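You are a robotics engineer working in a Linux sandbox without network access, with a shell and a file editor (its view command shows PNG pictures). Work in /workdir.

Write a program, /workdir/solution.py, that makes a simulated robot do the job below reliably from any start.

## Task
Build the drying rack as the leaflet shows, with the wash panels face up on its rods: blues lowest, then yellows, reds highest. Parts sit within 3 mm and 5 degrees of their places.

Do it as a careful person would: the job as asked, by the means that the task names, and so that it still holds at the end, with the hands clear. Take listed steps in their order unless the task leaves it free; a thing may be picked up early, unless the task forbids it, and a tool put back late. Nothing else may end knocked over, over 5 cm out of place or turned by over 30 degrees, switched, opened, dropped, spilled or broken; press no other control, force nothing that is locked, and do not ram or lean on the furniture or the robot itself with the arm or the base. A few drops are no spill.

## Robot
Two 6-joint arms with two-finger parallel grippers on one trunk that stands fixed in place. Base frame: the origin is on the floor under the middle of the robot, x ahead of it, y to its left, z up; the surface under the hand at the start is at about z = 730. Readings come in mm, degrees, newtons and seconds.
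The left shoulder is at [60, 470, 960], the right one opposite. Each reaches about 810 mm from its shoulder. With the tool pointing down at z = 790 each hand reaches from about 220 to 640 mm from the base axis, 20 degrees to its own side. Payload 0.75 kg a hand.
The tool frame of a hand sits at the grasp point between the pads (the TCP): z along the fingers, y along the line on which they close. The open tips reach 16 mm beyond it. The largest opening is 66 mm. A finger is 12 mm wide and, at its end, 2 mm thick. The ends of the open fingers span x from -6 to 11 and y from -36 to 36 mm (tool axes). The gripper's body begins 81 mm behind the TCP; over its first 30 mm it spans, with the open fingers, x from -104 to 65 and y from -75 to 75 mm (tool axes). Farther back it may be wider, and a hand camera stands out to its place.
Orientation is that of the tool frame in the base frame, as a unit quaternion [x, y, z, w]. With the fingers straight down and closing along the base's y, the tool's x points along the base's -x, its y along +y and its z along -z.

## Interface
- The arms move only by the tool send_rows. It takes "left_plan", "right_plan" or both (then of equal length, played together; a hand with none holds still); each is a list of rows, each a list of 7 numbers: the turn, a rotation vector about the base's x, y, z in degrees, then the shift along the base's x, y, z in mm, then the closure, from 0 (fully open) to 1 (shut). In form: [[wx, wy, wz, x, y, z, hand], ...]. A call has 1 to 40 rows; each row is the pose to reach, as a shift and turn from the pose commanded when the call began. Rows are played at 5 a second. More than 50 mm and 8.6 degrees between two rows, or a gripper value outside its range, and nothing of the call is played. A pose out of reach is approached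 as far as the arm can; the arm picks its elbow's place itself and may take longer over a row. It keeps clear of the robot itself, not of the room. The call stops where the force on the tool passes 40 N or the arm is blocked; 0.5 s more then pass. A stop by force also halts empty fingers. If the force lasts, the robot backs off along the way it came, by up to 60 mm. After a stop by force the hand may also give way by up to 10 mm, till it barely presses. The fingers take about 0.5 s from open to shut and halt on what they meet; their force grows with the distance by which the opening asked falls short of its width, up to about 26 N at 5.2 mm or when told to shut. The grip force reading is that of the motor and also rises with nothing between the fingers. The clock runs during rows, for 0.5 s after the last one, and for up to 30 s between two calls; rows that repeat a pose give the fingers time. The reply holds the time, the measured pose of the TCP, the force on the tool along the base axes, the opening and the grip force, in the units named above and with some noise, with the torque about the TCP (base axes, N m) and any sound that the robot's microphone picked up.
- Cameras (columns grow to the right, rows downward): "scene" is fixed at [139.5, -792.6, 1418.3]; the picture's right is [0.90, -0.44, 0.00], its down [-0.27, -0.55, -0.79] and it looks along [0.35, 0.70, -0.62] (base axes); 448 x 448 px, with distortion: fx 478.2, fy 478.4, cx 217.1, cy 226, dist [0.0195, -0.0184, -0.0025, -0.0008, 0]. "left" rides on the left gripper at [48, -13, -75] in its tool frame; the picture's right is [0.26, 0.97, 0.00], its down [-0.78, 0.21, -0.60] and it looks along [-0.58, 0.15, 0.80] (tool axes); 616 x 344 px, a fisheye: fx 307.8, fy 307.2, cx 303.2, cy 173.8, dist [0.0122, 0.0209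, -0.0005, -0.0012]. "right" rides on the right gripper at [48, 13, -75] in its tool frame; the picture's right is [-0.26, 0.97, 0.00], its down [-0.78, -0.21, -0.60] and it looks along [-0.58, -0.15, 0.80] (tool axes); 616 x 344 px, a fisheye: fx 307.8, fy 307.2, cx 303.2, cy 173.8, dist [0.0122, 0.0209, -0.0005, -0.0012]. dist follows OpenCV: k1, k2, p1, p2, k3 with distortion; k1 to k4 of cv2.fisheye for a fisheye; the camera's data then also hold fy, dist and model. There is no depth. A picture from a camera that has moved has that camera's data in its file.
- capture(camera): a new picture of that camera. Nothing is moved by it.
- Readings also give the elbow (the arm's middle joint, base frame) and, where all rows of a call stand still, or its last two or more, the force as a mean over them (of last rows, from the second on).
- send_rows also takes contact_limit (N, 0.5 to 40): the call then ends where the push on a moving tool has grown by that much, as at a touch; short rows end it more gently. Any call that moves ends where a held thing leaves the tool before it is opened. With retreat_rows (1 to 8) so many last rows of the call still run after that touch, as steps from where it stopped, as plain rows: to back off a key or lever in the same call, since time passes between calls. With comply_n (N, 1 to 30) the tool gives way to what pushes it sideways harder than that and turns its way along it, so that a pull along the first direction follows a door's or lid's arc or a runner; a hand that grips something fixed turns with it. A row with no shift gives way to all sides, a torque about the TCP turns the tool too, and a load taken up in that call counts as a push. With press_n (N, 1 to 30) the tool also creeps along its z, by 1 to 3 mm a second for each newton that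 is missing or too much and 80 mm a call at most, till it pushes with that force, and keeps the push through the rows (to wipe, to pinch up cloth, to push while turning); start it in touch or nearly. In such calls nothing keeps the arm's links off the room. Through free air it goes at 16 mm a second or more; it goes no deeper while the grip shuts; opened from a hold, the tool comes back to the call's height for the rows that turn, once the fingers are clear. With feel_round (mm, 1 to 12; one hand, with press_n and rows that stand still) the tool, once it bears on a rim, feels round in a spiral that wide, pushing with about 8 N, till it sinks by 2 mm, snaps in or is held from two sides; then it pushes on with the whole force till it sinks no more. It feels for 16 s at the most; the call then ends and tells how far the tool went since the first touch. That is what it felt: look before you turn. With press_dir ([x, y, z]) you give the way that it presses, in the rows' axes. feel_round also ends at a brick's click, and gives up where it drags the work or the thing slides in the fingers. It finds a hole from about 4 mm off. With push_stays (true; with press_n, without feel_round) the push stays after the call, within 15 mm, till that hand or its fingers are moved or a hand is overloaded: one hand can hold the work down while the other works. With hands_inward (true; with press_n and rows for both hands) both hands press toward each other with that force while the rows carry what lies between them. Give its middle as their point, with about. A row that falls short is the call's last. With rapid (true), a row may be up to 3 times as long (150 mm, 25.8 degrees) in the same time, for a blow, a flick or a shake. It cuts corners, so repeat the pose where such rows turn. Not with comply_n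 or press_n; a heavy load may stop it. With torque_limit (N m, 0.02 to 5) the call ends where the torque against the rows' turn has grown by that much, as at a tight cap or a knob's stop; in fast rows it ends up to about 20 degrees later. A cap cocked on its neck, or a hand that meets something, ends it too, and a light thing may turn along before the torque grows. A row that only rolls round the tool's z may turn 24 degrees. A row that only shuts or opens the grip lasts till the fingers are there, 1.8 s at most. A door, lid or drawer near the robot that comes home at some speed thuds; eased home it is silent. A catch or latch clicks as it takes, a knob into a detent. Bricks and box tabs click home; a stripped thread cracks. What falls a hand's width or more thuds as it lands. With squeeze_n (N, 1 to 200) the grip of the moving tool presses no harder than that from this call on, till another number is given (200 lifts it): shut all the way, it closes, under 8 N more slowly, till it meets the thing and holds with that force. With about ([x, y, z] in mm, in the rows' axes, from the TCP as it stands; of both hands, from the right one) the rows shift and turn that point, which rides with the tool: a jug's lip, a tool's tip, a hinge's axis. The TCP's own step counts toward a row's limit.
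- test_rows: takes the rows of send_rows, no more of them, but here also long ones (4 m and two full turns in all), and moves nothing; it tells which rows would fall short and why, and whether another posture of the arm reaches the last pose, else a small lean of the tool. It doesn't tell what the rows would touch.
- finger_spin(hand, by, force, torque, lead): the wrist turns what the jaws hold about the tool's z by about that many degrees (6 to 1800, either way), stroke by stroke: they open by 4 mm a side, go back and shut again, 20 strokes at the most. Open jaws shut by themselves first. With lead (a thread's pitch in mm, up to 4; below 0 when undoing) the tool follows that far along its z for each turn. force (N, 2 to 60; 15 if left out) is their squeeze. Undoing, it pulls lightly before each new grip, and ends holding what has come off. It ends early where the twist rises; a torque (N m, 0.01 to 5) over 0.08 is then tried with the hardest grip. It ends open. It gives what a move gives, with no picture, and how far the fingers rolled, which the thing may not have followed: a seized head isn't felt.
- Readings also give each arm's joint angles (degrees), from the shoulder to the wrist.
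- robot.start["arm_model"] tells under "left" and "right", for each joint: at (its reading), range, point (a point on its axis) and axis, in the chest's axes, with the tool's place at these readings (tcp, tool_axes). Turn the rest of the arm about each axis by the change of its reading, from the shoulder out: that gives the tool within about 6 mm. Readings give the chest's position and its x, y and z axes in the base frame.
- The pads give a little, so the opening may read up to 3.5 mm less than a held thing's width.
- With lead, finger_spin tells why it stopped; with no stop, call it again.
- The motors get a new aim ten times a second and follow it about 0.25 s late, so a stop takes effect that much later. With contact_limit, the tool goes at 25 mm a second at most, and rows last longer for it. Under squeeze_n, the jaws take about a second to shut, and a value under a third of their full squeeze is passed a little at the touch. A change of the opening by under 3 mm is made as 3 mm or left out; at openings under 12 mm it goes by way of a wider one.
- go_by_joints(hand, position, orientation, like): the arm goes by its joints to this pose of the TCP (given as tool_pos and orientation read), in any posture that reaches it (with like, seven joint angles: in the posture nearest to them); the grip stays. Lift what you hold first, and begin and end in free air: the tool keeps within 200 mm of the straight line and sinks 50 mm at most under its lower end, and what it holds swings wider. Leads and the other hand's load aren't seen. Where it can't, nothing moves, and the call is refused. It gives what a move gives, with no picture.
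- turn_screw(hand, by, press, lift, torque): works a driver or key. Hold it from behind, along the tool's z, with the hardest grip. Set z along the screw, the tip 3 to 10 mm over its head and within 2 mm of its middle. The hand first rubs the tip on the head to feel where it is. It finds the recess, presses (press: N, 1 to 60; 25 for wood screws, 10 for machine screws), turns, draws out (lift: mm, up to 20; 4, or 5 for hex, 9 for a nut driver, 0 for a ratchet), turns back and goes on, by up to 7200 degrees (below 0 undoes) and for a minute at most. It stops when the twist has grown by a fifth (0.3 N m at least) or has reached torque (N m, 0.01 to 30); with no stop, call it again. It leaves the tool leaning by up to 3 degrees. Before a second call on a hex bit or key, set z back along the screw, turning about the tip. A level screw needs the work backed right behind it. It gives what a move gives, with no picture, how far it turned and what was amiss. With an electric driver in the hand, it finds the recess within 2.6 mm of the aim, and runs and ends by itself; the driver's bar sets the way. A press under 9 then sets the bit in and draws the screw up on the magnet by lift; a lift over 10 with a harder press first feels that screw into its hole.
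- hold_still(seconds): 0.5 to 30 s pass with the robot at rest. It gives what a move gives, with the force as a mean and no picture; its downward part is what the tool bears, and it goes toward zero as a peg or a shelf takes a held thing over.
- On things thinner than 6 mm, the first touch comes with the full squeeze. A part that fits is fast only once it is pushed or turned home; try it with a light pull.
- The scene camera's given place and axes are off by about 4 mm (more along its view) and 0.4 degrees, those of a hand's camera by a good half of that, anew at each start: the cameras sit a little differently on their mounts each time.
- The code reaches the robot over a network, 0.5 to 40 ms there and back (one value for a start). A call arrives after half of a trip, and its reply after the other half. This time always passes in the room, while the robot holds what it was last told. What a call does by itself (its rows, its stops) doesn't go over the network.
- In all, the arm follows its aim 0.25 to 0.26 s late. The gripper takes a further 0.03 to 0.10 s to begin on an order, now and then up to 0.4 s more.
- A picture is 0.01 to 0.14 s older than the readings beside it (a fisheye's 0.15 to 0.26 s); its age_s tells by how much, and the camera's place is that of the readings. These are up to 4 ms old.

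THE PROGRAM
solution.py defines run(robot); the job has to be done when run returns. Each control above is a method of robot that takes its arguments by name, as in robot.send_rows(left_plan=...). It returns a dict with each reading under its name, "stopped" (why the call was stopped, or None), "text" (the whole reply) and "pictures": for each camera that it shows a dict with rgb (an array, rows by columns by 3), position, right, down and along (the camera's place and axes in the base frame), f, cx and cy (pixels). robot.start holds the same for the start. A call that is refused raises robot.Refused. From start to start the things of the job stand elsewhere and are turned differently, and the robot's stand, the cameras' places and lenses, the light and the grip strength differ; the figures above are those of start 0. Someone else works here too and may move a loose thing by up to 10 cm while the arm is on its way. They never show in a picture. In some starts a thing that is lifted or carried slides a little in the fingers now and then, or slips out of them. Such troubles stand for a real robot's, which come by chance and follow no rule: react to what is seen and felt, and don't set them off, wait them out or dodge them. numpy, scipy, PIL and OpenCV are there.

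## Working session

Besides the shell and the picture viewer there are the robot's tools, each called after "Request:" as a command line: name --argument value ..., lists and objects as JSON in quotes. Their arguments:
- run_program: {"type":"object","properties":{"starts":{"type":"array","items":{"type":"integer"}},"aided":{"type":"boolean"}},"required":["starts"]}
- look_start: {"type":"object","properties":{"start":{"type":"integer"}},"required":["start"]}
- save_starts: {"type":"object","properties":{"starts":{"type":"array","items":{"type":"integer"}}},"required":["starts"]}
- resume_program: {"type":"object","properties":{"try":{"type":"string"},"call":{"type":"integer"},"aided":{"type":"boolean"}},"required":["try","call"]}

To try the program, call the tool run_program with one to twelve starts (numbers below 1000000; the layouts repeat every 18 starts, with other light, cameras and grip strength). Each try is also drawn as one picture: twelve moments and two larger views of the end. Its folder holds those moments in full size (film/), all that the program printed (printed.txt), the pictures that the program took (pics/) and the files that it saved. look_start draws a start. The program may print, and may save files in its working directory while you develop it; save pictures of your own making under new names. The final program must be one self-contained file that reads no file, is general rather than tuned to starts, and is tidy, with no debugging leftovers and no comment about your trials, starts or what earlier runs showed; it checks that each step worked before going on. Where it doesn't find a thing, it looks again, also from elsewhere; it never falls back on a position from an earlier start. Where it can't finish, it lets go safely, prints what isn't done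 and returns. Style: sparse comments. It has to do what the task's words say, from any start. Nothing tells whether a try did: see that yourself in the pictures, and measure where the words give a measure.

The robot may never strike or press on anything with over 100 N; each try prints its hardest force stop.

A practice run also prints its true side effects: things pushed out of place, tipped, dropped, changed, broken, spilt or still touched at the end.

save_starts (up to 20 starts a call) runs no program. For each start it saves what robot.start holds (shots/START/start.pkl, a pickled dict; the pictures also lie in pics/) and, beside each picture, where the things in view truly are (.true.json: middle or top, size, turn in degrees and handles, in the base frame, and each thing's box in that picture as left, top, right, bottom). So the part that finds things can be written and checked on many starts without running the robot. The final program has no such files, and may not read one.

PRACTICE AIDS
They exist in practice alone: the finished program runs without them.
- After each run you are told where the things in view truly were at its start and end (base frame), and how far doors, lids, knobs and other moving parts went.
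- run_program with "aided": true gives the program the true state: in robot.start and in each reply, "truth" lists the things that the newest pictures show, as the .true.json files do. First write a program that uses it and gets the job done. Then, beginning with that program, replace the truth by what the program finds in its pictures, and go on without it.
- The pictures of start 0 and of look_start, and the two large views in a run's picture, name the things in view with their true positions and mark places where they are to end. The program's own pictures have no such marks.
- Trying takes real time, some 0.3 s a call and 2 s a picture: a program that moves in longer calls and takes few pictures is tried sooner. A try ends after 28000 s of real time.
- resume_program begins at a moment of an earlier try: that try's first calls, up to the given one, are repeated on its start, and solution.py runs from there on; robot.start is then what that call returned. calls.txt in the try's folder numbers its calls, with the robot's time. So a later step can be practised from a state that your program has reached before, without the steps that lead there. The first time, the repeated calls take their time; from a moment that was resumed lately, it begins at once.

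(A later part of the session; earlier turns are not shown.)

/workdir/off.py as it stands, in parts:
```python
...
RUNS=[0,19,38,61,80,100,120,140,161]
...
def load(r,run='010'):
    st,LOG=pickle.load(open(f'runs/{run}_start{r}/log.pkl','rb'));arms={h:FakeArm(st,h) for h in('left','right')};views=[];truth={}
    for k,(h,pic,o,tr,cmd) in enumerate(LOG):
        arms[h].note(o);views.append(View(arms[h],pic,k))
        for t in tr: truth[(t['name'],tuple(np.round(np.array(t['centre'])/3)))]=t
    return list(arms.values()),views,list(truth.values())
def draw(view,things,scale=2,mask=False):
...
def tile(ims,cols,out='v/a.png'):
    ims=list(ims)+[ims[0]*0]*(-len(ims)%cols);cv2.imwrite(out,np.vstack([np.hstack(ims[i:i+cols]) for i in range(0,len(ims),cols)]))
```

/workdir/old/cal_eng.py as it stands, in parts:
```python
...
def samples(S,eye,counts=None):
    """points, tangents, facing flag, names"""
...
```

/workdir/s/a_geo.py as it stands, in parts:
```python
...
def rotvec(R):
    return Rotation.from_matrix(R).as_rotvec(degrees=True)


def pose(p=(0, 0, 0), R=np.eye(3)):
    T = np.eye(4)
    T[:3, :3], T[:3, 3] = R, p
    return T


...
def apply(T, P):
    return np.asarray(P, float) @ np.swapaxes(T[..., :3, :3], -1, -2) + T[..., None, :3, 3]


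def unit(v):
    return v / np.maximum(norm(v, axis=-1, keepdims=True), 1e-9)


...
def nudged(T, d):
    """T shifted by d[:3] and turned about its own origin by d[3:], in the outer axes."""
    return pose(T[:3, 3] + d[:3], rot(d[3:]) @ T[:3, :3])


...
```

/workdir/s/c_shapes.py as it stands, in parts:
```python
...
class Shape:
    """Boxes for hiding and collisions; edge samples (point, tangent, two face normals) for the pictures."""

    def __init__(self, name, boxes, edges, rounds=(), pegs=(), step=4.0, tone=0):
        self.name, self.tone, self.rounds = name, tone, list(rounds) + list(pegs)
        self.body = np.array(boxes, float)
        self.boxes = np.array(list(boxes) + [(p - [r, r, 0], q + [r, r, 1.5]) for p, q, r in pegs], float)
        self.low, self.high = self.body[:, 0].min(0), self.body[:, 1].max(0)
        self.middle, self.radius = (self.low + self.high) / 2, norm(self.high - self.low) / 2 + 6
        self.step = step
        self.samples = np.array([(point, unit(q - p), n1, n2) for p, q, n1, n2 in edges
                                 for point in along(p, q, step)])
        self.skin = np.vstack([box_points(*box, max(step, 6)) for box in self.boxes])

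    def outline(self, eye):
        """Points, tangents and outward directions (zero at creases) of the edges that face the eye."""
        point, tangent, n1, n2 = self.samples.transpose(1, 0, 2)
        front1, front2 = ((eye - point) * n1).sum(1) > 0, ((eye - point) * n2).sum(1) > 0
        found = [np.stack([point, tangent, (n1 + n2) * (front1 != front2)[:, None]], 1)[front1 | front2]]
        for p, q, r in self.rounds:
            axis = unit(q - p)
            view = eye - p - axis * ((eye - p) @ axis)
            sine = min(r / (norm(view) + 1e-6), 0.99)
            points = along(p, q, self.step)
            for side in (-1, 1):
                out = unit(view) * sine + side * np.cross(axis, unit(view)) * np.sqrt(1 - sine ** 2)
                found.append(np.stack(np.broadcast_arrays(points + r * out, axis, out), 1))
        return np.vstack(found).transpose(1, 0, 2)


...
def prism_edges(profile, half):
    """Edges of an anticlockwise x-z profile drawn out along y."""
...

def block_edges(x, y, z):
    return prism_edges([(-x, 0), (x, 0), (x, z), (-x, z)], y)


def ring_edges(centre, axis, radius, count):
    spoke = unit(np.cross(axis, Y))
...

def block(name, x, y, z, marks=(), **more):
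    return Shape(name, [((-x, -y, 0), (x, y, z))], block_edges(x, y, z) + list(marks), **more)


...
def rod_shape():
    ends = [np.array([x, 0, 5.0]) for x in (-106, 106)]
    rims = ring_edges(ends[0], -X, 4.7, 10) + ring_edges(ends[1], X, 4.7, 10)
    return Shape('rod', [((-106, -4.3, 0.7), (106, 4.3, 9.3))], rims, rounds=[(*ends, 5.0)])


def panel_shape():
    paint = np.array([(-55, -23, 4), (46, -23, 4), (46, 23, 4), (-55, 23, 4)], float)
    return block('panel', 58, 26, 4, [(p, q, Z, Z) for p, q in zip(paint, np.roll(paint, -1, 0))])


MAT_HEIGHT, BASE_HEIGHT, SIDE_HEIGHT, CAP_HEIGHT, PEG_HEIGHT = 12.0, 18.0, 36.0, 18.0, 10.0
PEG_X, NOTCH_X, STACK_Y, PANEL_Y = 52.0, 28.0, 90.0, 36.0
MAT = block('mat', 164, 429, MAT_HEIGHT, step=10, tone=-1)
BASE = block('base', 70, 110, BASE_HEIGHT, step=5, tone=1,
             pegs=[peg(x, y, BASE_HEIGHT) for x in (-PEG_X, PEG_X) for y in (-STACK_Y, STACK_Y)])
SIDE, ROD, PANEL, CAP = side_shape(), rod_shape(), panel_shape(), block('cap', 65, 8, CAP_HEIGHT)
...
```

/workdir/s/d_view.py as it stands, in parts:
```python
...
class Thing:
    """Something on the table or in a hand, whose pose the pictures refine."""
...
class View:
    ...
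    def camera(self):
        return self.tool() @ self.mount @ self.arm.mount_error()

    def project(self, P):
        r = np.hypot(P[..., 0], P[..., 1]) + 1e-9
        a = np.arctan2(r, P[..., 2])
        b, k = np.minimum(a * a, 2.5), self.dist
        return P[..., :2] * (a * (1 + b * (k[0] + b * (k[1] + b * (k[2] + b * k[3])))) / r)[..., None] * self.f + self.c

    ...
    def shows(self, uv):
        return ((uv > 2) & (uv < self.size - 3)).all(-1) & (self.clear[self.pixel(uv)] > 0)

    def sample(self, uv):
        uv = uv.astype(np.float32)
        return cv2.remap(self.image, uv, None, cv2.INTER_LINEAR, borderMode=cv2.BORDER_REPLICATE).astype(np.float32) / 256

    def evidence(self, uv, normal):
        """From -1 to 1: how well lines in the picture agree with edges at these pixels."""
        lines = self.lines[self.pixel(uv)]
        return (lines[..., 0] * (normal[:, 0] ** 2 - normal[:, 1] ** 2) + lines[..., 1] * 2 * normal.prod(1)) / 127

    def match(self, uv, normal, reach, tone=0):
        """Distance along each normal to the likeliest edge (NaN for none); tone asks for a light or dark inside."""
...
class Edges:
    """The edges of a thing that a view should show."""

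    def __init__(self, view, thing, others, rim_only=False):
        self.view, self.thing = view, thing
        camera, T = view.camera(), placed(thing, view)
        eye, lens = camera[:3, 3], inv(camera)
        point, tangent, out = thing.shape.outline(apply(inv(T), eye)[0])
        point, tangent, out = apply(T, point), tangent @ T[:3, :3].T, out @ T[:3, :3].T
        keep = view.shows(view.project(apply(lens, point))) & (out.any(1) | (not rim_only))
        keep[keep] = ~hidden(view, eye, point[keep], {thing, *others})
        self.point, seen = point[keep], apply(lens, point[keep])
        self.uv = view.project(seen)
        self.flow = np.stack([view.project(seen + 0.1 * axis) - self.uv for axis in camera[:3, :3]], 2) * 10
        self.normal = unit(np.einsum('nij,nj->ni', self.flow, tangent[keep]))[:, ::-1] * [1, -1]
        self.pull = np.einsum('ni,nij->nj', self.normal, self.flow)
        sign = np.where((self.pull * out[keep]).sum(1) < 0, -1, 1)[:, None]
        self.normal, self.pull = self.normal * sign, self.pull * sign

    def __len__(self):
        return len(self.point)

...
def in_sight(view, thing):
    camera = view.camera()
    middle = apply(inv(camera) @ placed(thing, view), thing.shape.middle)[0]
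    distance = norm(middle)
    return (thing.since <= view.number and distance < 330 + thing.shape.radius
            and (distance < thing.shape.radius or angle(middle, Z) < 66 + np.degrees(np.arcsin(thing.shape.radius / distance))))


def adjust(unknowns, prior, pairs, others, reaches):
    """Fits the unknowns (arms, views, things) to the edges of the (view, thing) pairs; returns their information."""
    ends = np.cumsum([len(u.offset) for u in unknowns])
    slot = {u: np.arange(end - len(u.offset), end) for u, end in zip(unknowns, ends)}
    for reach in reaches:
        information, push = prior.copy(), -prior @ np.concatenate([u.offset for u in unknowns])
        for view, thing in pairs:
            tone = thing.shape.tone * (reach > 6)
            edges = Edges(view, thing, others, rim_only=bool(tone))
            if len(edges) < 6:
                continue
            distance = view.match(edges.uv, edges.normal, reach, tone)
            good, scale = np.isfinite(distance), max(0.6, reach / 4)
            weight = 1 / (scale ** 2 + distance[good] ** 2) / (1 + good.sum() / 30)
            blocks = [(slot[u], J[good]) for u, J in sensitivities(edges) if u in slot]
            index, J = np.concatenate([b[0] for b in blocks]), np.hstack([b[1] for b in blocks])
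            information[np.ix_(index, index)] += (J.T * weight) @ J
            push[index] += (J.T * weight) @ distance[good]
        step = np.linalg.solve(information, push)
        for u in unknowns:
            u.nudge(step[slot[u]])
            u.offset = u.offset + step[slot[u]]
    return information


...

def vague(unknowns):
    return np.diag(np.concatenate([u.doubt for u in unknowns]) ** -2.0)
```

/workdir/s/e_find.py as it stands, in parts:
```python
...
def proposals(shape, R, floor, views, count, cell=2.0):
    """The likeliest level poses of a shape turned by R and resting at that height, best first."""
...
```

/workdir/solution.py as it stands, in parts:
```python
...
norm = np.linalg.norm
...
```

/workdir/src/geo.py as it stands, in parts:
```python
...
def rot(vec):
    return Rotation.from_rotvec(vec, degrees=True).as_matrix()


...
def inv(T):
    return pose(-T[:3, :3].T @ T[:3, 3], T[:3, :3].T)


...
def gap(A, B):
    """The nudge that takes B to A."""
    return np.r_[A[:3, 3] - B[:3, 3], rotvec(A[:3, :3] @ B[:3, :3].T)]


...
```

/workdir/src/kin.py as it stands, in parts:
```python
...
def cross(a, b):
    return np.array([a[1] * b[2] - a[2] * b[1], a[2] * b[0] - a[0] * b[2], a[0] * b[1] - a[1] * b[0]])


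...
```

View /workdir/v/b.png

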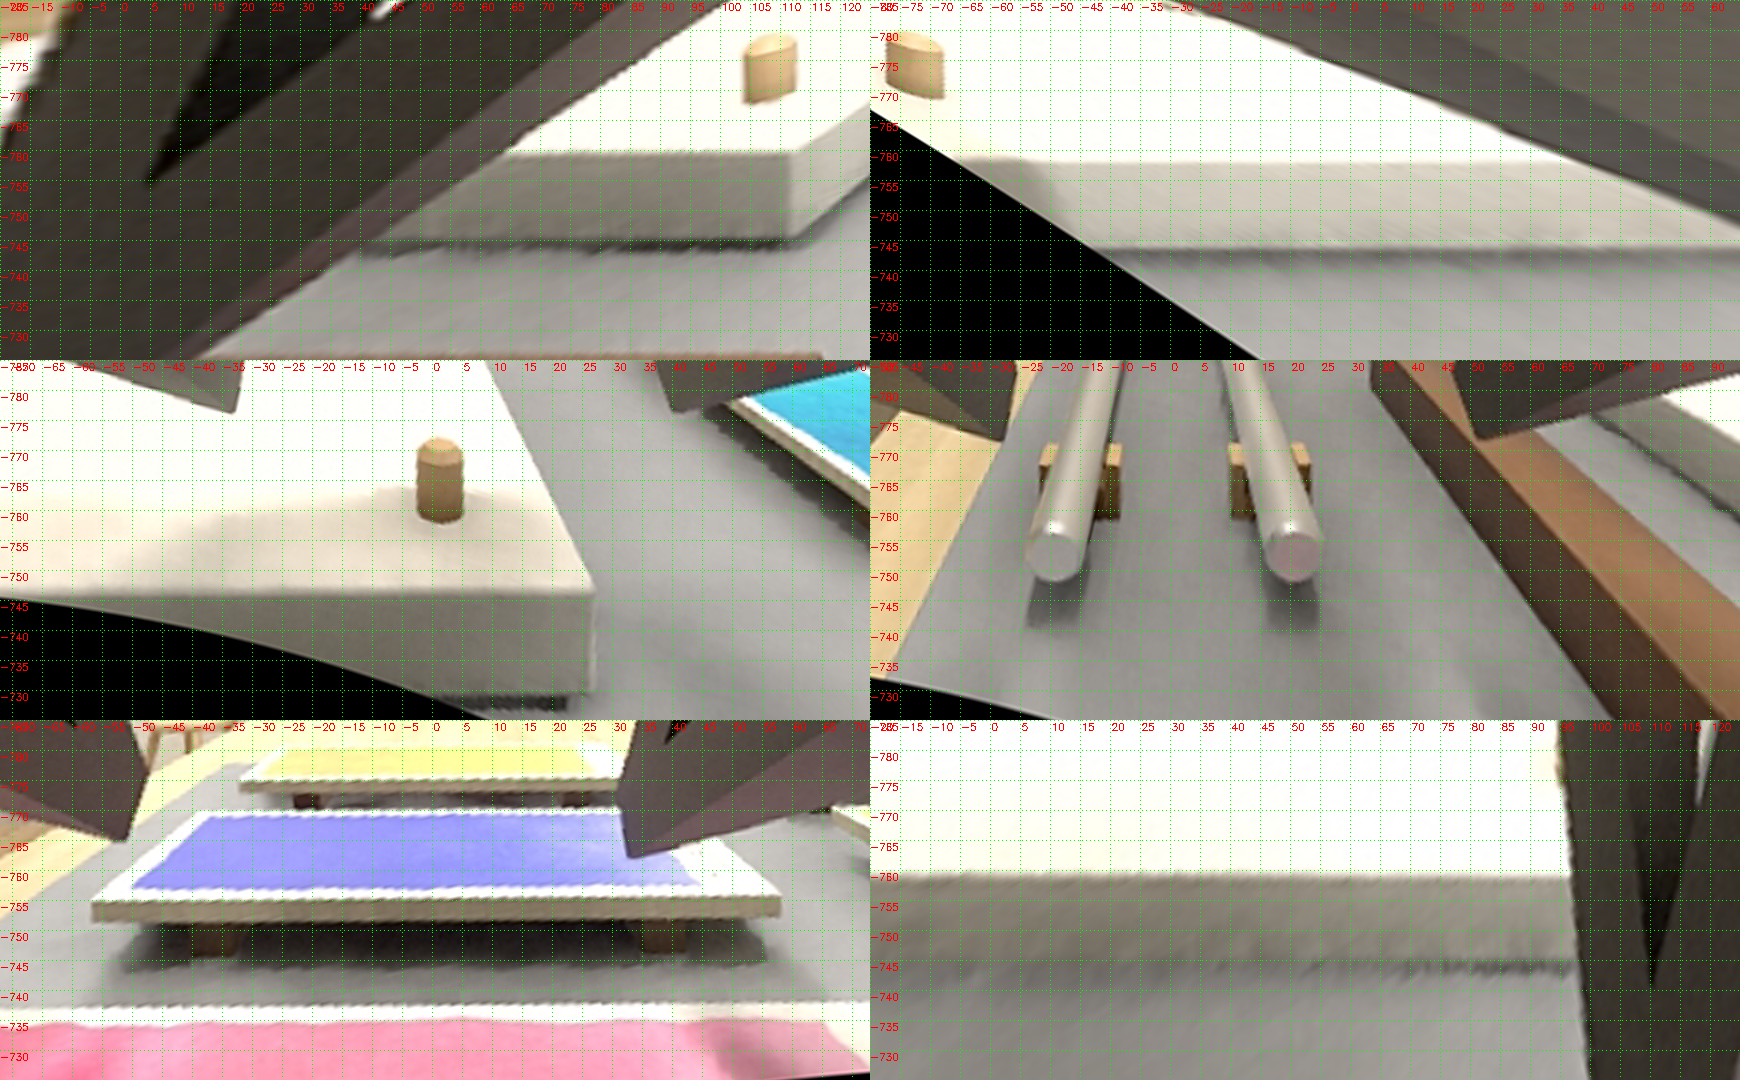

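View /workdir/v/a.png

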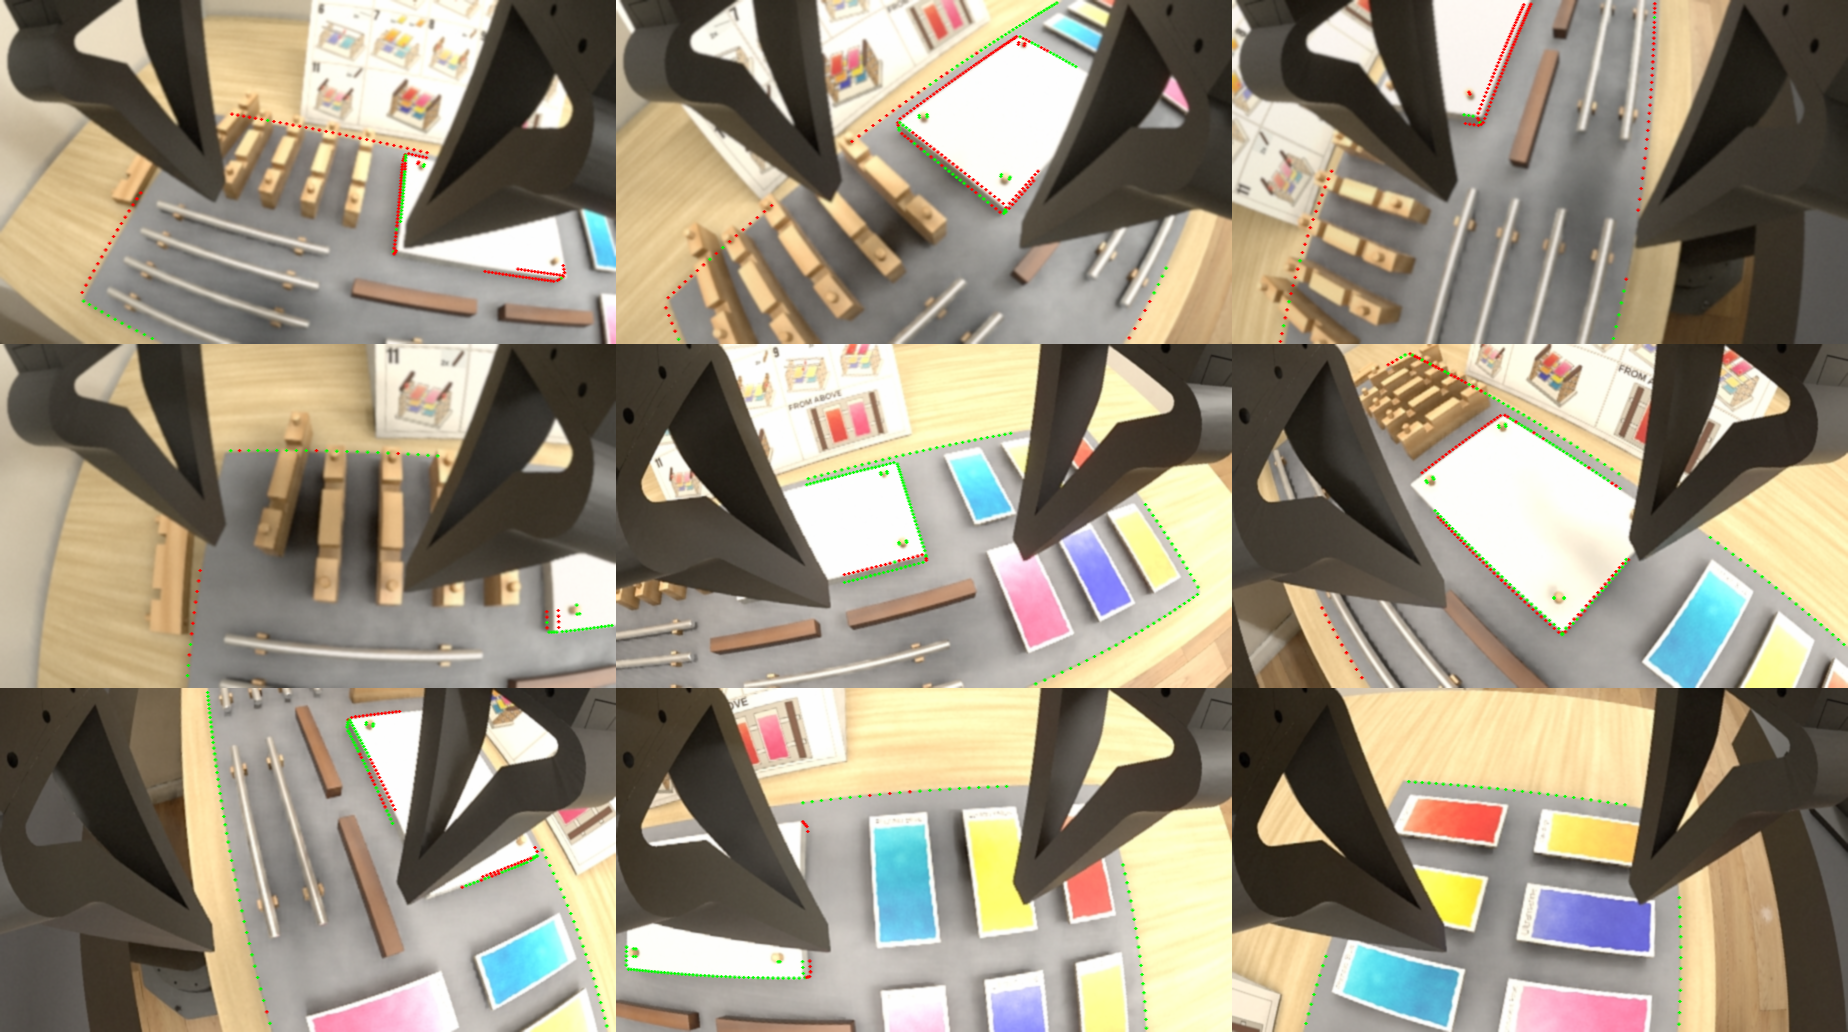

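```bash
cd /workdir && export OMP_NUM_THREADS=1 && python3 - <<'E'
s=open('s/c_shapes.py').read()
s=s.replace('''def block_edges(x, y, z):
    return prism_edges([(-x, 0), (x, 0), (x, z), (-x, z)], y)


''','')
s=s.replace('''def block(name, x, y, z, marks=(), **more):
    return Shape(name, [((-x, -y, 0), (x, y, z))], block_edges(x, y, z) + list(marks), **more)
''','''def block(name, x, y, z, feet=0, marks=(), **more):
    edges = prism_edges([(-x, feet), (x, feet), (x, z), (-x, z)], y)
    return Shape(name, [((-x, -y, 0), (x, y, z))], edges + list(marks), **more)
''')
s=s.replace("paint = np.array([(-55, -23, 4), (46, -23, 4), (46, 23, 4), (-55, 23, 4)], float)","paint = np.insert([(-55.0, -23), (46, -23), (46, 23), (-55, 23)], 2, PANEL_HEIGHT, axis=1)")
s=s.replace("block('panel', 58, 26, 4, [","block('panel', 58, 26, PANEL_HEIGHT, marks=[")
s=s.replace("MAT_HEIGHT, BASE_HEIGHT, SIDE_HEIGHT, CAP_HEIGHT, PEG_HEIGHT = 12.0, 18.0, 36.0, 18.0, 10.0","MAT_HEIGHT, BASE_HEIGHT, SIDE_HEIGHT, CAP_HEIGHT, PANEL_HEIGHT, PEG_HEIGHT = 12.0, 17.5, 36.0, 18.0, 3.0, 10.0")
s=s.replace("BASE_HEIGHT, step=5,","BASE_HEIGHT, feet=3.5, step=5,")
open('s/c_shapes.py','w').write(s)
s=open('s/d_view.py').read()
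s=s.replace("rim_only=False","top_only=False").replace("rim_only=bool(tone)","top_only=bool(tone)")
s=s.replace('''        point, tangent, out = thing.shape.outline(apply(inv(T), eye)[0])
''','''        point, tangent, out = thing.shape.top if top_only else thing.shape.outline(apply(inv(T), eye)[0])
''').replace(" & (out.any(1) | (not rim_only))","")
open('s/d_view.py','w').write(s)
s=open('s/c_shapes.py').read()
s=s.replace('''        self.skin =''','''        point, tangent, n1, n2 = self.samples.transpose(1, 0, 2)
        self.top = np.stack([point, tangent, n1 + n2 - Z])[:, point[:, 2] > self.high[2] - 0.01]
        self.skin =''')
open('s/c_shapes.py','w').write(s)
E
cat > t2.py <<'E'
exec(open('off.py').read())
def sup(thing,views,others):
    a=[];col=[]
    for v in views:
        if in_sight(v,thing):
            e=Edges(v,thing,others)
            if len(e)>5: a.append(np.c_[np.abs(v.match(e.uv,e.normal,2.5))<1,v.evidence(e.uv,e.normal)])
    a=np.vstack(a) if a else np.zeros((1,2))
    return a.mean(0),len(a)
def boot(r):
    arms,views,truth=load(r)
    x0=round((min(t['centre'][0] for t in truth if t['name']=='rack rod')-300)/50)*50;y0=max(t['centre'][1] for t in truth if t['name']=='rack rod')-240
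    P=proposals(BASE,np.eye(3),742,views,3,5)
    base=Thing(BASE,P[0][1],[30,30,.3,.1,.1,10])
    U=arms+[base];adjust(U,vague(U),[(v,base) for v in views if in_sight(v,base)],[],(45,35,25,18,12,8))
    P=proposals(MAT,np.eye(3),730,views,2,5)
    mat=Thing(MAT,P[0][1],[30,30,.1,.02,.02,5])
    U=arms+[base,mat];adjust(U,vague(U),[(v,t) for v in views for t in(base,mat) if in_sight(v,t)],[base],(20,15,12,8,8,5,4,3,3,2,2))
    print(r,'base',base.T[:3,3]-[505+x0,y0-45,742],rotvec(base.T[:3,:3])[2].round(1),arms[0].error[:12],arms[1].error[:12],*[(100*sup(t,views,[base])[0]).round() for t in(base,mat)])
    return arms,views,truth,base,mat,x0,y0
if __name__=='__main__':
  for r in map(int,sys.argv[1:]) if sys.argv[1:] else RUNS:
    t0=time.time();arms,views,truth,base,mat,x0,y0=boot(r);things=[mat,base]
    I=np.eye(3)
    for shape,R,floor,n in((PANEL,I,752,8),(SIDE,I,742,9),(SIDE,I,730,3),(SIDE,LYING,730,3),(CAP,I,742,4),(ROD,I,748.5,9)):
        o=[]
        for sc,T in proposals(shape,R,floor,views,n):
            t=Thing(shape,T,[5,5,1,1,1,3]);pairs=[(v,t) for v in views if in_sight(v,t)]
            adjust([t],vague([t]),pairs,things,(4,3,2));(a,b),m=sup(t,views,things)
            c=apply(t.T,shape.middle)[0];err=min(norm(c-u['centre']) for u in truth)
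            o.append('%s%d/%d/%d'%('*' if err<12 else '',sc*100,a*100,b*100))
            if a>.6 and b>.2: things.append(t)
        print('  ',shape.name,floor,' '.join(o))
    print('   %.1fs'%(time.time()-t0))
  tile([draw(views[k],things,1) for k in(0,2,4,7,9,14,16,19,20)],3)
E
python3 t2.py
```

```text
0 base [ 5.6  1.6 -0.7] 0.1 [-0.6  0.5 -0.3  3.1 -1.3 -1.5 -1.4 -3.   0.4 -0.3 -2.1 -3.4] [-0.7 -0.  -0.3  2.1 -0.8 -0.2  1.   2.8 -0.9 -1.7  2.2  0.1] [76. 34.] [87. 30.]
   panel 752 *65/85/42 *61/86/36 *56/82/48 *55/72/33 *55/87/55 *52/77/28 *50/72/28 50/77/45
   side 742 *62/81/27 *62/83/27 *56/83/28 *52/81/27 *52/85/21 40/43/13 39/43/12 37/39/10 35/29/10
   side 730 40/34/15 38/36/20 37/55/21
   side 730 *53/85/44 *38/65/31 31/45/23
   cap 742 52/91/42 51/86/46 40/31/1 40/15/0
   rod 748.5 *82/22/22 *74/32/17 *74/34/25 *73/35/20 *72/45/22 71/33/22 59/0/0 54/15/10 52/35/19
   11.0s
19 base [ 0.6 -4.8  0.2] 179.7 [ 0.1 -0.  -0.4 -1.5 -1.   1.   0.1 -1.8  0.5  0.6  0.8 -0.8] [ 0.2  0.5 -0.9 -2.2  1.5 -1.8 -0.3  2.  -1.   0.7  1.8 -1.8] [85. 34.] [81. 39.]
   panel 752 *54/67/44 *50/71/22 *50/80/30 *47/76/43 43/60/37 42/63/36 41/58/20 40/30/4
   side 742 *51/75/28 *48/80/24 *45/82/30 *45/78/29 *41/84/40 35/32/6 33/46/9 32/38/8 31/28/5
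   side 730 43/32/7 40/54/17 36/67/12
   side 730 42/63/27 29/43/10 29/26/2
   cap 742 64/90/42 62/87/20 48/27/1 46/30/0
   rod 748.5 *77/50/18 *77/45/27 75/44/20 *72/42/29 *71/48/26 *68/50/26 53/0/0 51/33/11 50/35/13
   10.7s
38 base [-3.3 -4.  -0.1] -0.4 [-1.   0.8 -0.5  1.9  0.  -1.  -1.  -2.8  2.3 -0.6 -0.7  0.2] [ 0.   0.4  0.  -2.   2.1  0.7  0.8  2.7  2.3  0.5  2.4 -1.4] [76. 31.] [83. 40.]
   panel 752 *63/85/30 *60/89/49 *58/86/49 *58/87/45 57/87/37 *55/82/32 52/69/22 44/74/37
   side 742 *59/84/21 *57/85/27 *54/87/27 *53/88/31 *47/79/31 38/50/10 35/45/11 35/50/15 32/42/10
   side 730 39/40/11 35/47/19 35/71/35
   side 730 *60/86/53 *47/67/37 32/56/35
   cap 742 60/94/41 56/78/25 44/29/1 43/33/0
   rod 748.5 *89/47/37 *86/39/37 *81/36/30 *80/50/30 78/46/34 *75/31/26 62/31/18 60/0/0 58/26/13
   11.0s
61 base [ 0.   0.3 -0.5] 0.2 [ 0.7 -0.3 -0.  -1.7  1.   1.4  0.4 -0.6 -1.6  1.1  1.1  4.5] [-0.2 -0.2  0.3  0.9 -0.8  2.3 -0.6  0.5  1.5  0.2 -0.1 -1.2] [85. 37.] [90. 28.]
   panel 752 *61/85/33 *61/80/41 *57/81/45 *53/87/39 *52/73/28 *51/67/33 *49/79/29 44/85/37
   side 742 *68/87/33 *66/88/36 *65/84/43 *62/84/30 *59/80/41 *54/87/27 42/48/19 39/37/22 39/45/16
   side 730 44/50/17 42/47/26 41/86/38
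   side 730 37/33/-6 37/34/-4 34/25/3
   cap 742 57/92/30 54/87/31 53/31/11 46/73/26
   rod 748.5 *77/46/33 *73/68/22 *72/44/20 *72/67/27 *71/46/24 70/32/21 65/39/22 60/46/42 56/72/22
   11.1s
80 base [-1.4 -5.4 -0.1] -0.6 [-1.4  0.   0.4  2.7 -2.3 -1.  -1.3 -2.5  1.6  0.6  1.7  0.1] [ 0.3  0.5 -0.4 -2.9  2.3 -4.2  1.   2.5  1.4 -0.4  2.2 -0.6] [81. 35.] [81. 35.]
   panel 752 *57/73/55 *57/79/43 *55/67/36 49/67/34 *48/75/47 *47/67/27 45/60/44 45/58/28
   side 742 *60/78/25 *57/81/25 *52/82/27 *49/79/33 *45/80/26 39/44/11 39/40/10 37/33/11 32/18/5
   side 730 43/42/20 37/41/11 37/49/24
   side 730 52/82/31 41/64/26 30/44/15
   cap 742 62/87/43 59/87/29 43/23/11 42/37/-3
   rod 748.5 *84/51/33 *83/37/40 *83/32/39 *81/37/33 *74/55/39 *73/44/27 58/0/0 56/25/17 55/22/12
   11.7s
100 base [ 0.8 -3.4 -0.5] 179.7 [-0.   0.1 -0.7 -0.9 -0.  -2.7 -1.   0.1 -3.6  0.8  2.1 -0.3] [-0.9  0.2 -0.1  1.2  0.6 -3.1  0.7 -0.2  2.7  0.7 -1.1  0.5] [88. 39.] [93. 37.]
   panel 752 *62/75/34 *61/80/44 *58/88/59 50/65/35 *48/84/54 *47/75/39 45/71/38 37/71/44
   side 742 *66/90/45 *66/87/42 *66/90/47 *66/88/41 *61/89/34 43/45/18 39/43/18 39/45/23 39/31/0
   side 730 42/49/25 42/61/23 37/32/17
   side 730 *54/88/36 45/44/30 44/42/28
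   cap 742 55/94/46 52/89/31 48/52/28 44/18/14
   rod 748.5 *82/77/21 *82/83/40 *79/49/19 *79/72/11 *76/58/17 76/51/27 56/54/25 56/63/38 56/51/24
   11.8s
120 base [-0.2 -4.6 -0.4] -0.7 [-1.1  0.5 -0.2  1.6 -2.2 -1.2 -2.2 -1.4  1.5  3.3  2.2  0.3] [-0.9  0.5  0.   1.1  1.4  1.5  2.1  1.5  4.6  0.5 -1.7 -0.1] [86. 32.] [82. 31.]
   panel 752 *58/79/46 *58/82/38 *56/84/30 *56/87/43 50/79/37 *49/76/25 43/31/0 38/27/-2
   side 742 *57/88/27 *53/89/30 *51/86/23 *51/86/27 *50/89/28 *49/87/49 38/48/11 37/45/9 34/41/14
   side 730 42/59/18 38/43/19 38/42/20
   side 730 28/26/11 27/29/11 27/50/23
   cap 742 59/92/39 58/95/39 46/23/1 46/40/-4
   rod 748.5 *76/48/28 *74/39/31 *73/43/26 *73/37/17 72/54/15 *68/32/24 57/0/0 53/34/10 52/27/12
   11.9s
140 base [-4.1  2.1 -0.5] 0.2 [-0.8  0.5 -0.8  3.   2.3  1.  -1.2 -1.5 -1.9 -0.3  0.4 -0.5] [-0.3 -0.   0.   1.6  0.9  5.9  1.1  1.5  0.5 -1.3  0.9 -2.8] [86. 32.] [86. 38.]
   panel 752 *64/55/24 *63/85/31 *55/88/36 *55/92/35 *52/82/26 52/90/28 46/75/31 38/29/11
   side 742 *62/87/37 *58/87/34 *58/88/34 *58/85/33 *52/89/36 40/46/16 37/38/15 37/40/16 37/48/23
   side 730 42/50/25 38/49/14 38/44/24
   side 730 *52/80/42 *43/63/30 30/39/22
   cap 742 61/95/49 57/95/24 44/20/3 42/26/18
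   rod 748.5 *82/50/37 *80/54/37 *79/43/21 *78/42/41 78/31/25 *74/32/28 71/31/28 61/0/0 59/47/9
   11.4s
161 base [-0.3  1.3 -0.9] -179.6 [ 1.1 -0.4  0.4 -2.4  1.2  0.1  2.3 -1.5 -0.7  0.5 -2.4  1.9] [ 1.1  0.4 -0.2 -2.5 -1.6  1.6 -2.4  1.5  0.8 -2.2  0.6 -2.5] [88. 33.] [91. 31.]
   panel 752 *64/84/34 *64/83/42 *63/69/43 *62/87/41 *61/79/54 *53/65/33 52/88/46 *51/70/32
   side 742 *66/89/25 *65/93/25 *61/90/30 *54/88/30 40/44/10 40/55/12 39/55/10 38/44/11 35/58/11
   side 730 42/42/26 *40/86/22 39/50/19
   side 730 33/28/-3 30/24/8 30/26/0
   cap 742 59/91/29 58/87/45 48/32/12 48/29/4
   rod 748.5 *76/45/36 *72/56/25 *70/34/17 *70/49/26 67/37/20 *66/57/22 57/0/0 53/24/4 53/33/12
   11.3s
```

```bash
cd /workdir && export OMP_NUM_THREADS=1
cat > t3.py <<'E'
__name__='x';exec(open('t2.py').read())
cols=[]
for r in(0,19,38,80,100,161):
    arms,views,truth,base,mat,x0,y0=boot(r);rows=[];O=base.T[:3,3];Rz=rot(Z*((rotvec(mat.T[:3,:3])[2]+90)%180-90))
    for v in views:
        C=v.camera();eye=C[:3,3]
        for x,y in((340,240),(420,240),(340,-45)):
            for dy in(-50,50):
                c=O+Rz@[x-505,y+45+dy,11.5];ax=Rz@Y;w=unit(np.cross(ax,eye-c))
                if norm(eye-c)>300: continue
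                P=c+np.arange(-10,10.01,.125)[None,:,None]*w+np.linspace(-10,10,9)[:,None,None]*ax
                uv=v.project(apply(inv(C),P))
                if v.shows(uv).all(): rows.append(np.repeat(v.sample(uv).mean(0)[None],10,0))
    im=np.vstack(rows[:60]);im=np.vstack([im,np.zeros((600-len(im),161,3))])[:,:,::-1].astype(np.uint8).copy();im[::3,40]=im[::3,120]=(0,0,255);cols.append(im)
cv2.imwrite('v/a.png',np.hstack(cols))
E
python3 t3.py >/dev/null
```

```text
(no output)
```

View /workdir/v/a.png

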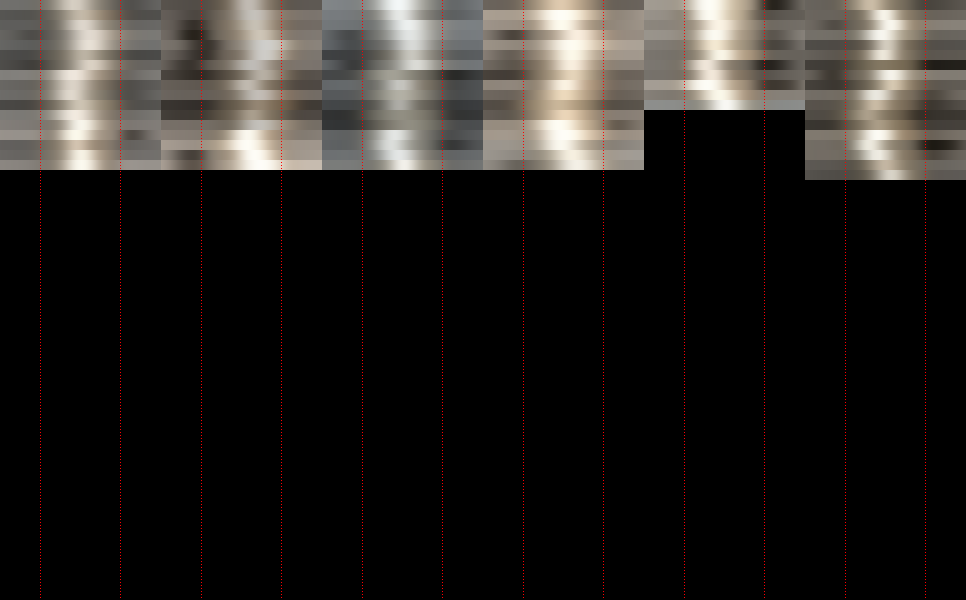

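```bash
cd /workdir && export OMP_NUM_THREADS=1 && python3 - <<'E'
s=open('s/c_shapes.py').read()
s=s.replace("step=4.0, tone=0):","step=4.0, tone=0, slop=0.0):").replace("self.name, self.tone, self.rounds = name, tone, list(rounds) + list(pegs)","self.name, self.tone, self.slop, self.rounds = name, tone, slop, list(rounds) + list(pegs)")
s=s.replace("rims, rounds=[(*ends, 5.0)])","rims, rounds=[(*ends, 4.4)], slop=0.9)")
open('s/c_shapes.py','w').write(s)
s=open('s/d_view.py').read()
s=s.replace('''            distance = view.match(edges.uv, edges.normal, reach, tone)
            good, scale = np.isfinite(distance), max(0.6, reach / 4)
''','''            distance = view.match(edges.uv, edges.normal, reach + edges.slop, tone)
            good, scale = np.isfinite(distance), max(0.6, reach / 4) + edges.slop
''')
s=s.replace('''        self.normal, self.pull = self.normal * sign, self.pull * sign
''','''        self.normal, self.pull = self.normal * sign, self.pull * sign
        self.lengthwise = np.abs(tangent[keep] @ T[:3, 0]) > 0.9
        self.slop = thing.shape.slop * np.median(norm(self.pull, axis=1)) if len(self) else 0
''')
s=s.replace('''def vague(''','''def support(thing, views, others):
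    """The shares of a thing's lengthwise and crosswise edges that the views bear out, and how many they show."""
    hits, counts = np.zeros(2), np.zeros(2)
    for view in views:
        edges = Edges(view, thing, others)
        if len(edges):
            hit = np.abs(view.match(edges.uv, edges.normal, 2.5 + edges.slop)) < 1.1 + edges.slop
            hits += hit[edges.lengthwise].sum(), hit[~edges.lengthwise].sum()
            counts += edges.lengthwise.sum(), (~edges.lengthwise).sum()
    return (hits + 1) / (counts + 2), counts


def vague(''')
open('s/d_view.py','w').write(s)
E
cat > t4.py <<'E'
__name__='x';exec(open('t2.py').read())
import collections
def full(r):
    arms,views,truth,base,mat,x0,y0=boot(r);things=[mat,base];I=np.eye(3);info=[]
    for shape,rests,n in((PANEL,((I,752),),6),(SIDE,((I,742),(I,730),(LYING,730)),6),(CAP,((I,742),),2),(ROD,((I,748.5),),6)):
        C=[]
        for R,floor in rests:
          for sc,T in proposals(shape,R,floor,views,n+3):
            t=Thing(shape,T,[5,5,3,3,3,3] if shape is not ROD else [5,5,.1,.1,.1,3]);vs=[v for v in views if in_sight(v,t)]
            adjust([t],vague([t]),[(v,t) for v in vs],things,(6,4,3,2,2));s,c=support(t,vs,things);C.append((s.mean()+sc*(.3 if shape is not ROD else 2),s,sc,t,T))
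        C.sort(key=lambda c:-c[0]);k=0;o=[]
        for q,s,sc,t,T in C:
            c=apply(t.T,shape.middle)[0]
            if any(norm(apply(u.T,u.shape.middle)[0]-c)<22 for u in things[2:]): continue
            o.append('%s%d/%d/%d'%('*' if k<n else '',sc*100,*s*100))
            if k<n:
                d=gap(t.T,T);flat=abs(d[2])<2.5 and norm(d[3:5])<3
                if flat: t.local=nudged(T,d*[1,1,0,0,0,1]);t.doubt=np.array([9,9,.02,.02,.02,9])
                things.append(t)
            k+=1
            if k>n+1: break
        info.append(shape.name+' '+' '.join(o))
    base.doubt=np.array([30,30,.02,.02,.02,10]);base.offset[:]=0
    base.local=pose((*base.T[:2,3],742),rot(Z*rotvec(base.T[:3,:3])[2]))
    for t in things[2:]: t.offset[:]=0
    U=arms+things+views;pairs=[(v,t) for v in views for t in things if in_sight(v,t)]
    adjust(U,vague(U),pairs,things,(4,3,2,2))
    return arms,views,truth,things,info
for r in map(int,sys.argv[1:]) if sys.argv[1:] else RUNS:
    arms,views,truth,things,info=full(r);print('  ',' | '.join(info))
    print('   slack',np.std([v.slack for v in views],0)*10,'err',arms[0].error,arms[1].error)
    pickle.dump(([a.error for a in arms],[(t.shape.name,t.local,t.doubt) for t in things],[v.slack for v in views]),open(f'v/full{r}.pkl','wb'))
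E
time python3 t4.py | grep -v ' base '
```

```text
   panel *55/91/93 *65/91/83 *61/91/80 *56/89/84 *52/87/75 *50/86/71 | side *62/84/82 *52/91/79 *62/85/79 *53/93/72 *56/82/81 *52/84/78 37/83/32 37/81/29 | cap *52/95/86 *51/92/81 40/48/67 39/27/13 | rod *87/85/67 *79/98/71 *81/75/77 *80/80/73 *79/85/61 *77/46/83 57/50/50 53/67/45
   slack [1.4 1.5 3.7 0.9 0.8 0.6] err [-0.7  0.2 -0.2  3.1 -1.3 -1.6 -1.  -2.2 -1.1 -0.1 -1.7 -3.4  0.1 -0.  -0. ] [-0.6 -0.5  0.1  2.3 -1.1 -0.1  1.6  1.6 -2.  -1.4  2.9  0.5  0.2  0.   0. ]
   panel *50/91/72 *50/87/71 *47/85/68 *54/80/63 *42/73/59 *40/40/23 | side *41/89/82 *45/95/72 *48/91/73 *45/86/78 *51/77/79 *42/74/64 40/86/34 33/62/36 | cap *64/94/75 *62/93/72 46/41/39 48/28/28 | rod *83/96/67 *83/96/61 *81/90/62 *79/81/64 *77/72/72 *73/66/80 55/50/50 52/59/43
   slack [2.2 1.1 2.8 0.7 0.8 0.6] err [-0.1  0.1 -0.4 -1.4 -1.2  1.  -0.6 -0.7  0.3  0.9  0.  -1.1  0.2 -0.  -0. ] [ 0.3  0.  -0.1 -2.2  0.7 -1.7  0.3  1.2  0.8  0.7  0.5 -0.1  0.1 -0.  -0. ]
   panel *58/99/86 *60/92/90 *58/93/86 *63/96/78 *57/91/86 *55/90/85 | side *60/88/86 *53/95/82 *57/89/83 *59/89/80 *54/87/85 *47/81/81 34/82/37 38/63/39 | cap *60/96/94 *56/81/82 41/30/52 44/41/24 | rod *93/77/76 *93/70/81 *82/95/68 *84/80/74 *87/60/76 *82/72/70 54/76/86 56/86/47
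   slack [1.6 1.6 1.6 0.5 0.4 0.9] err [-1.   0.6 -0.4  1.9 -0.1 -0.9 -1.1 -2.   0.7 -0.5 -0.2 -0.4  0.2  0.   0. ] [ 0.2  0.1  0.1 -2.   2.2  0.9  0.9  1.8  0.7  0.4  2.4 -1.2  0.  -0.1 -0. ]
   panel *53/94/82 *61/93/77 *57/87/82 *61/86/77 *49/88/80 *44/91/80 | side *66/93/83 *68/90/85 *65/88/82 *54/93/83 *62/87/81 *59/77/85 38/88/33 36/79/36 | cap *57/95/88 *54/90/86 46/79/44 53/44/38 | rod *82/88/67 *76/94/79 *77/96/70 *79/77/73 *79/77/68 *78/63/69 56/73/67 60/50/57
   slack [1.  1.7 2.  0.5 0.6 0.4] err [ 0.7 -0.2  0.1 -1.7  0.9  1.4  1.   0.  -1.5  1.3  2.   3.8  0.1 -0.1 -0.1] [-0.1 -0.3  0.3  0.9 -0.7  2.3 -0.2  0.  -0.2  0.1  0.5 -1.5  0.   0.   0.1]
   panel *57/89/78 *57/87/72 *48/84/77 *55/80/69 *47/82/65 *44/43/55 | side *52/89/81 *60/83/79 *57/82/80 *52/80/85 *45/83/83 *49/78/82 43/86/25 36/76/28 | cap *59/91/81 *62/93/77 42/40/51 41/35/40 | rod *87/97/74 *88/83/76 *89/81/72 *88/83/64 *80/96/69 *80/85/75 57/50/50 57/45/46
   slack [1.4 1.8 2.3 0.7 0.4 0.6] err [-1.5 -0.   0.5  2.7 -2.5 -1.  -1.5 -2.   1.4  0.5  2.  -0.1 -0.1 -0.1 -0.1] [ 0.4  0.2 -0.1 -2.9  2.1 -4.1  1.   1.6  0.2 -0.3  2.1  0.6 -0.  -0.1 -0.1]
   panel *58/93/87 *61/86/79 *48/88/85 *62/81/77 *45/81/76 *47/84/72 36/63/42 | side *66/96/86 *66/97/83 *66/95/84 *66/92/83 *61/93/83 *54/90/87 36/84/43 34/82/39 | cap *55/95/89 *52/94/87 44/25/22 | rod *87/96/94 *87/95/75 *84/93/82 *84/83/87 *81/93/79 *81/89/72 58/97/75 56/72/73
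   slack [1.4 1.5 1.8 0.6 0.6 0.4] err [-0.1 -0.1 -0.5 -0.9 -0.3 -2.7 -0.8  0.5 -2.3  0.8  1.7  0.6 -0.1 -0.  -0.1] [-0.7 -0.1  0.2  1.1  0.4 -3.   0.5 -0.9  0.6  0.4  0.1  0.3 -0.1  0.2  0.1]
   panel *58/94/88 *58/88/87 *56/96/79 *56/90/85 *49/85/80 *50/85/75 34/69/42 43/47/48 | side *57/91/88 *53/94/86 *50/93/85 *51/89/85 *49/90/85 *51/84/88 38/86/29 38/82/27 | cap *59/96/91 *58/97/88 46/37/61 44/40/34 | rod *83/99/71 *81/86/70 *80/99/58 *83/65/70 *80/67/67 *75/67/72 50/61/81 59/50/50
   slack [1.3 1.4 2.  0.6 0.4 0.4] err [-1.1  0.4 -0.1  1.6 -2.4 -1.2 -2.8 -1.   1.2  2.7  2.6  0.4 -0.1 -0.1 -0.2] [-0.9  0.1  0.2  1.1  1.4  1.5  1.3  0.6  1.4  0.7 -0.9  0.   0.1 -0.1 -0.1]
   panel *63/93/89 *64/96/84 *55/99/82 *52/94/87 *55/92/87 *52/91/85 38/67/45 35/73/25 | side *58/94/85 *62/92/85 *52/92/89 *58/89/84 *58/87/81 *52/82/81 38/89/36 38/86/28 | cap *61/98/85 *57/98/87 42/50/33 44/20/29 | rod *87/88/73 *86/87/76 *86/78/72 *82/88/76 *85/69/65 *79/57/71 75/68/21 59/64/65
   slack [1.2 1.5 2.  0.7 0.4 0.5] err [-0.8  0.3 -0.8  3.   2.3  1.  -1.  -0.8 -1.6 -0.6  0.3  0.2  0.1 -0.1 -0. ] [-0.3 -0.3  0.2  1.7  0.8  5.8  1.1  0.3 -0.4 -0.6  1.1 -2.4  0.1  0.2  0.2]
   panel *62/93/88 *64/91/85 *61/90/87 *52/90/91 *64/87/85 *63/79/88 | side *65/97/91 *66/92/88 *61/96/86 *54/91/88 *40/76/87 *38/88/33 32/81/36 35/73/41 | cap *59/94/89 *48/46/77 48/58/55 48/37/35 | rod *84/72/77 *76/98/77 *80/73/75 *77/82/76 *79/64/70 *72/76/75 66/54/31 54/64/44
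   slack [1.6 1.4 2.3 0.5 0.6 0.5] err [ 1.2 -0.6  0.5 -2.5  1.2  0.3  1.9 -1.1 -2.6 -0.1 -1.2  1.6  0.3 -0.1 -0. ] [ 1.2  0.  -0.  -2.5 -1.7  1.7 -2.6  1.  -0.5 -1.7  0.4 -1.7  0.1 -0.   0. ]
real	2m10.240s
user	2m9.779s
sys	0m1.354s
```

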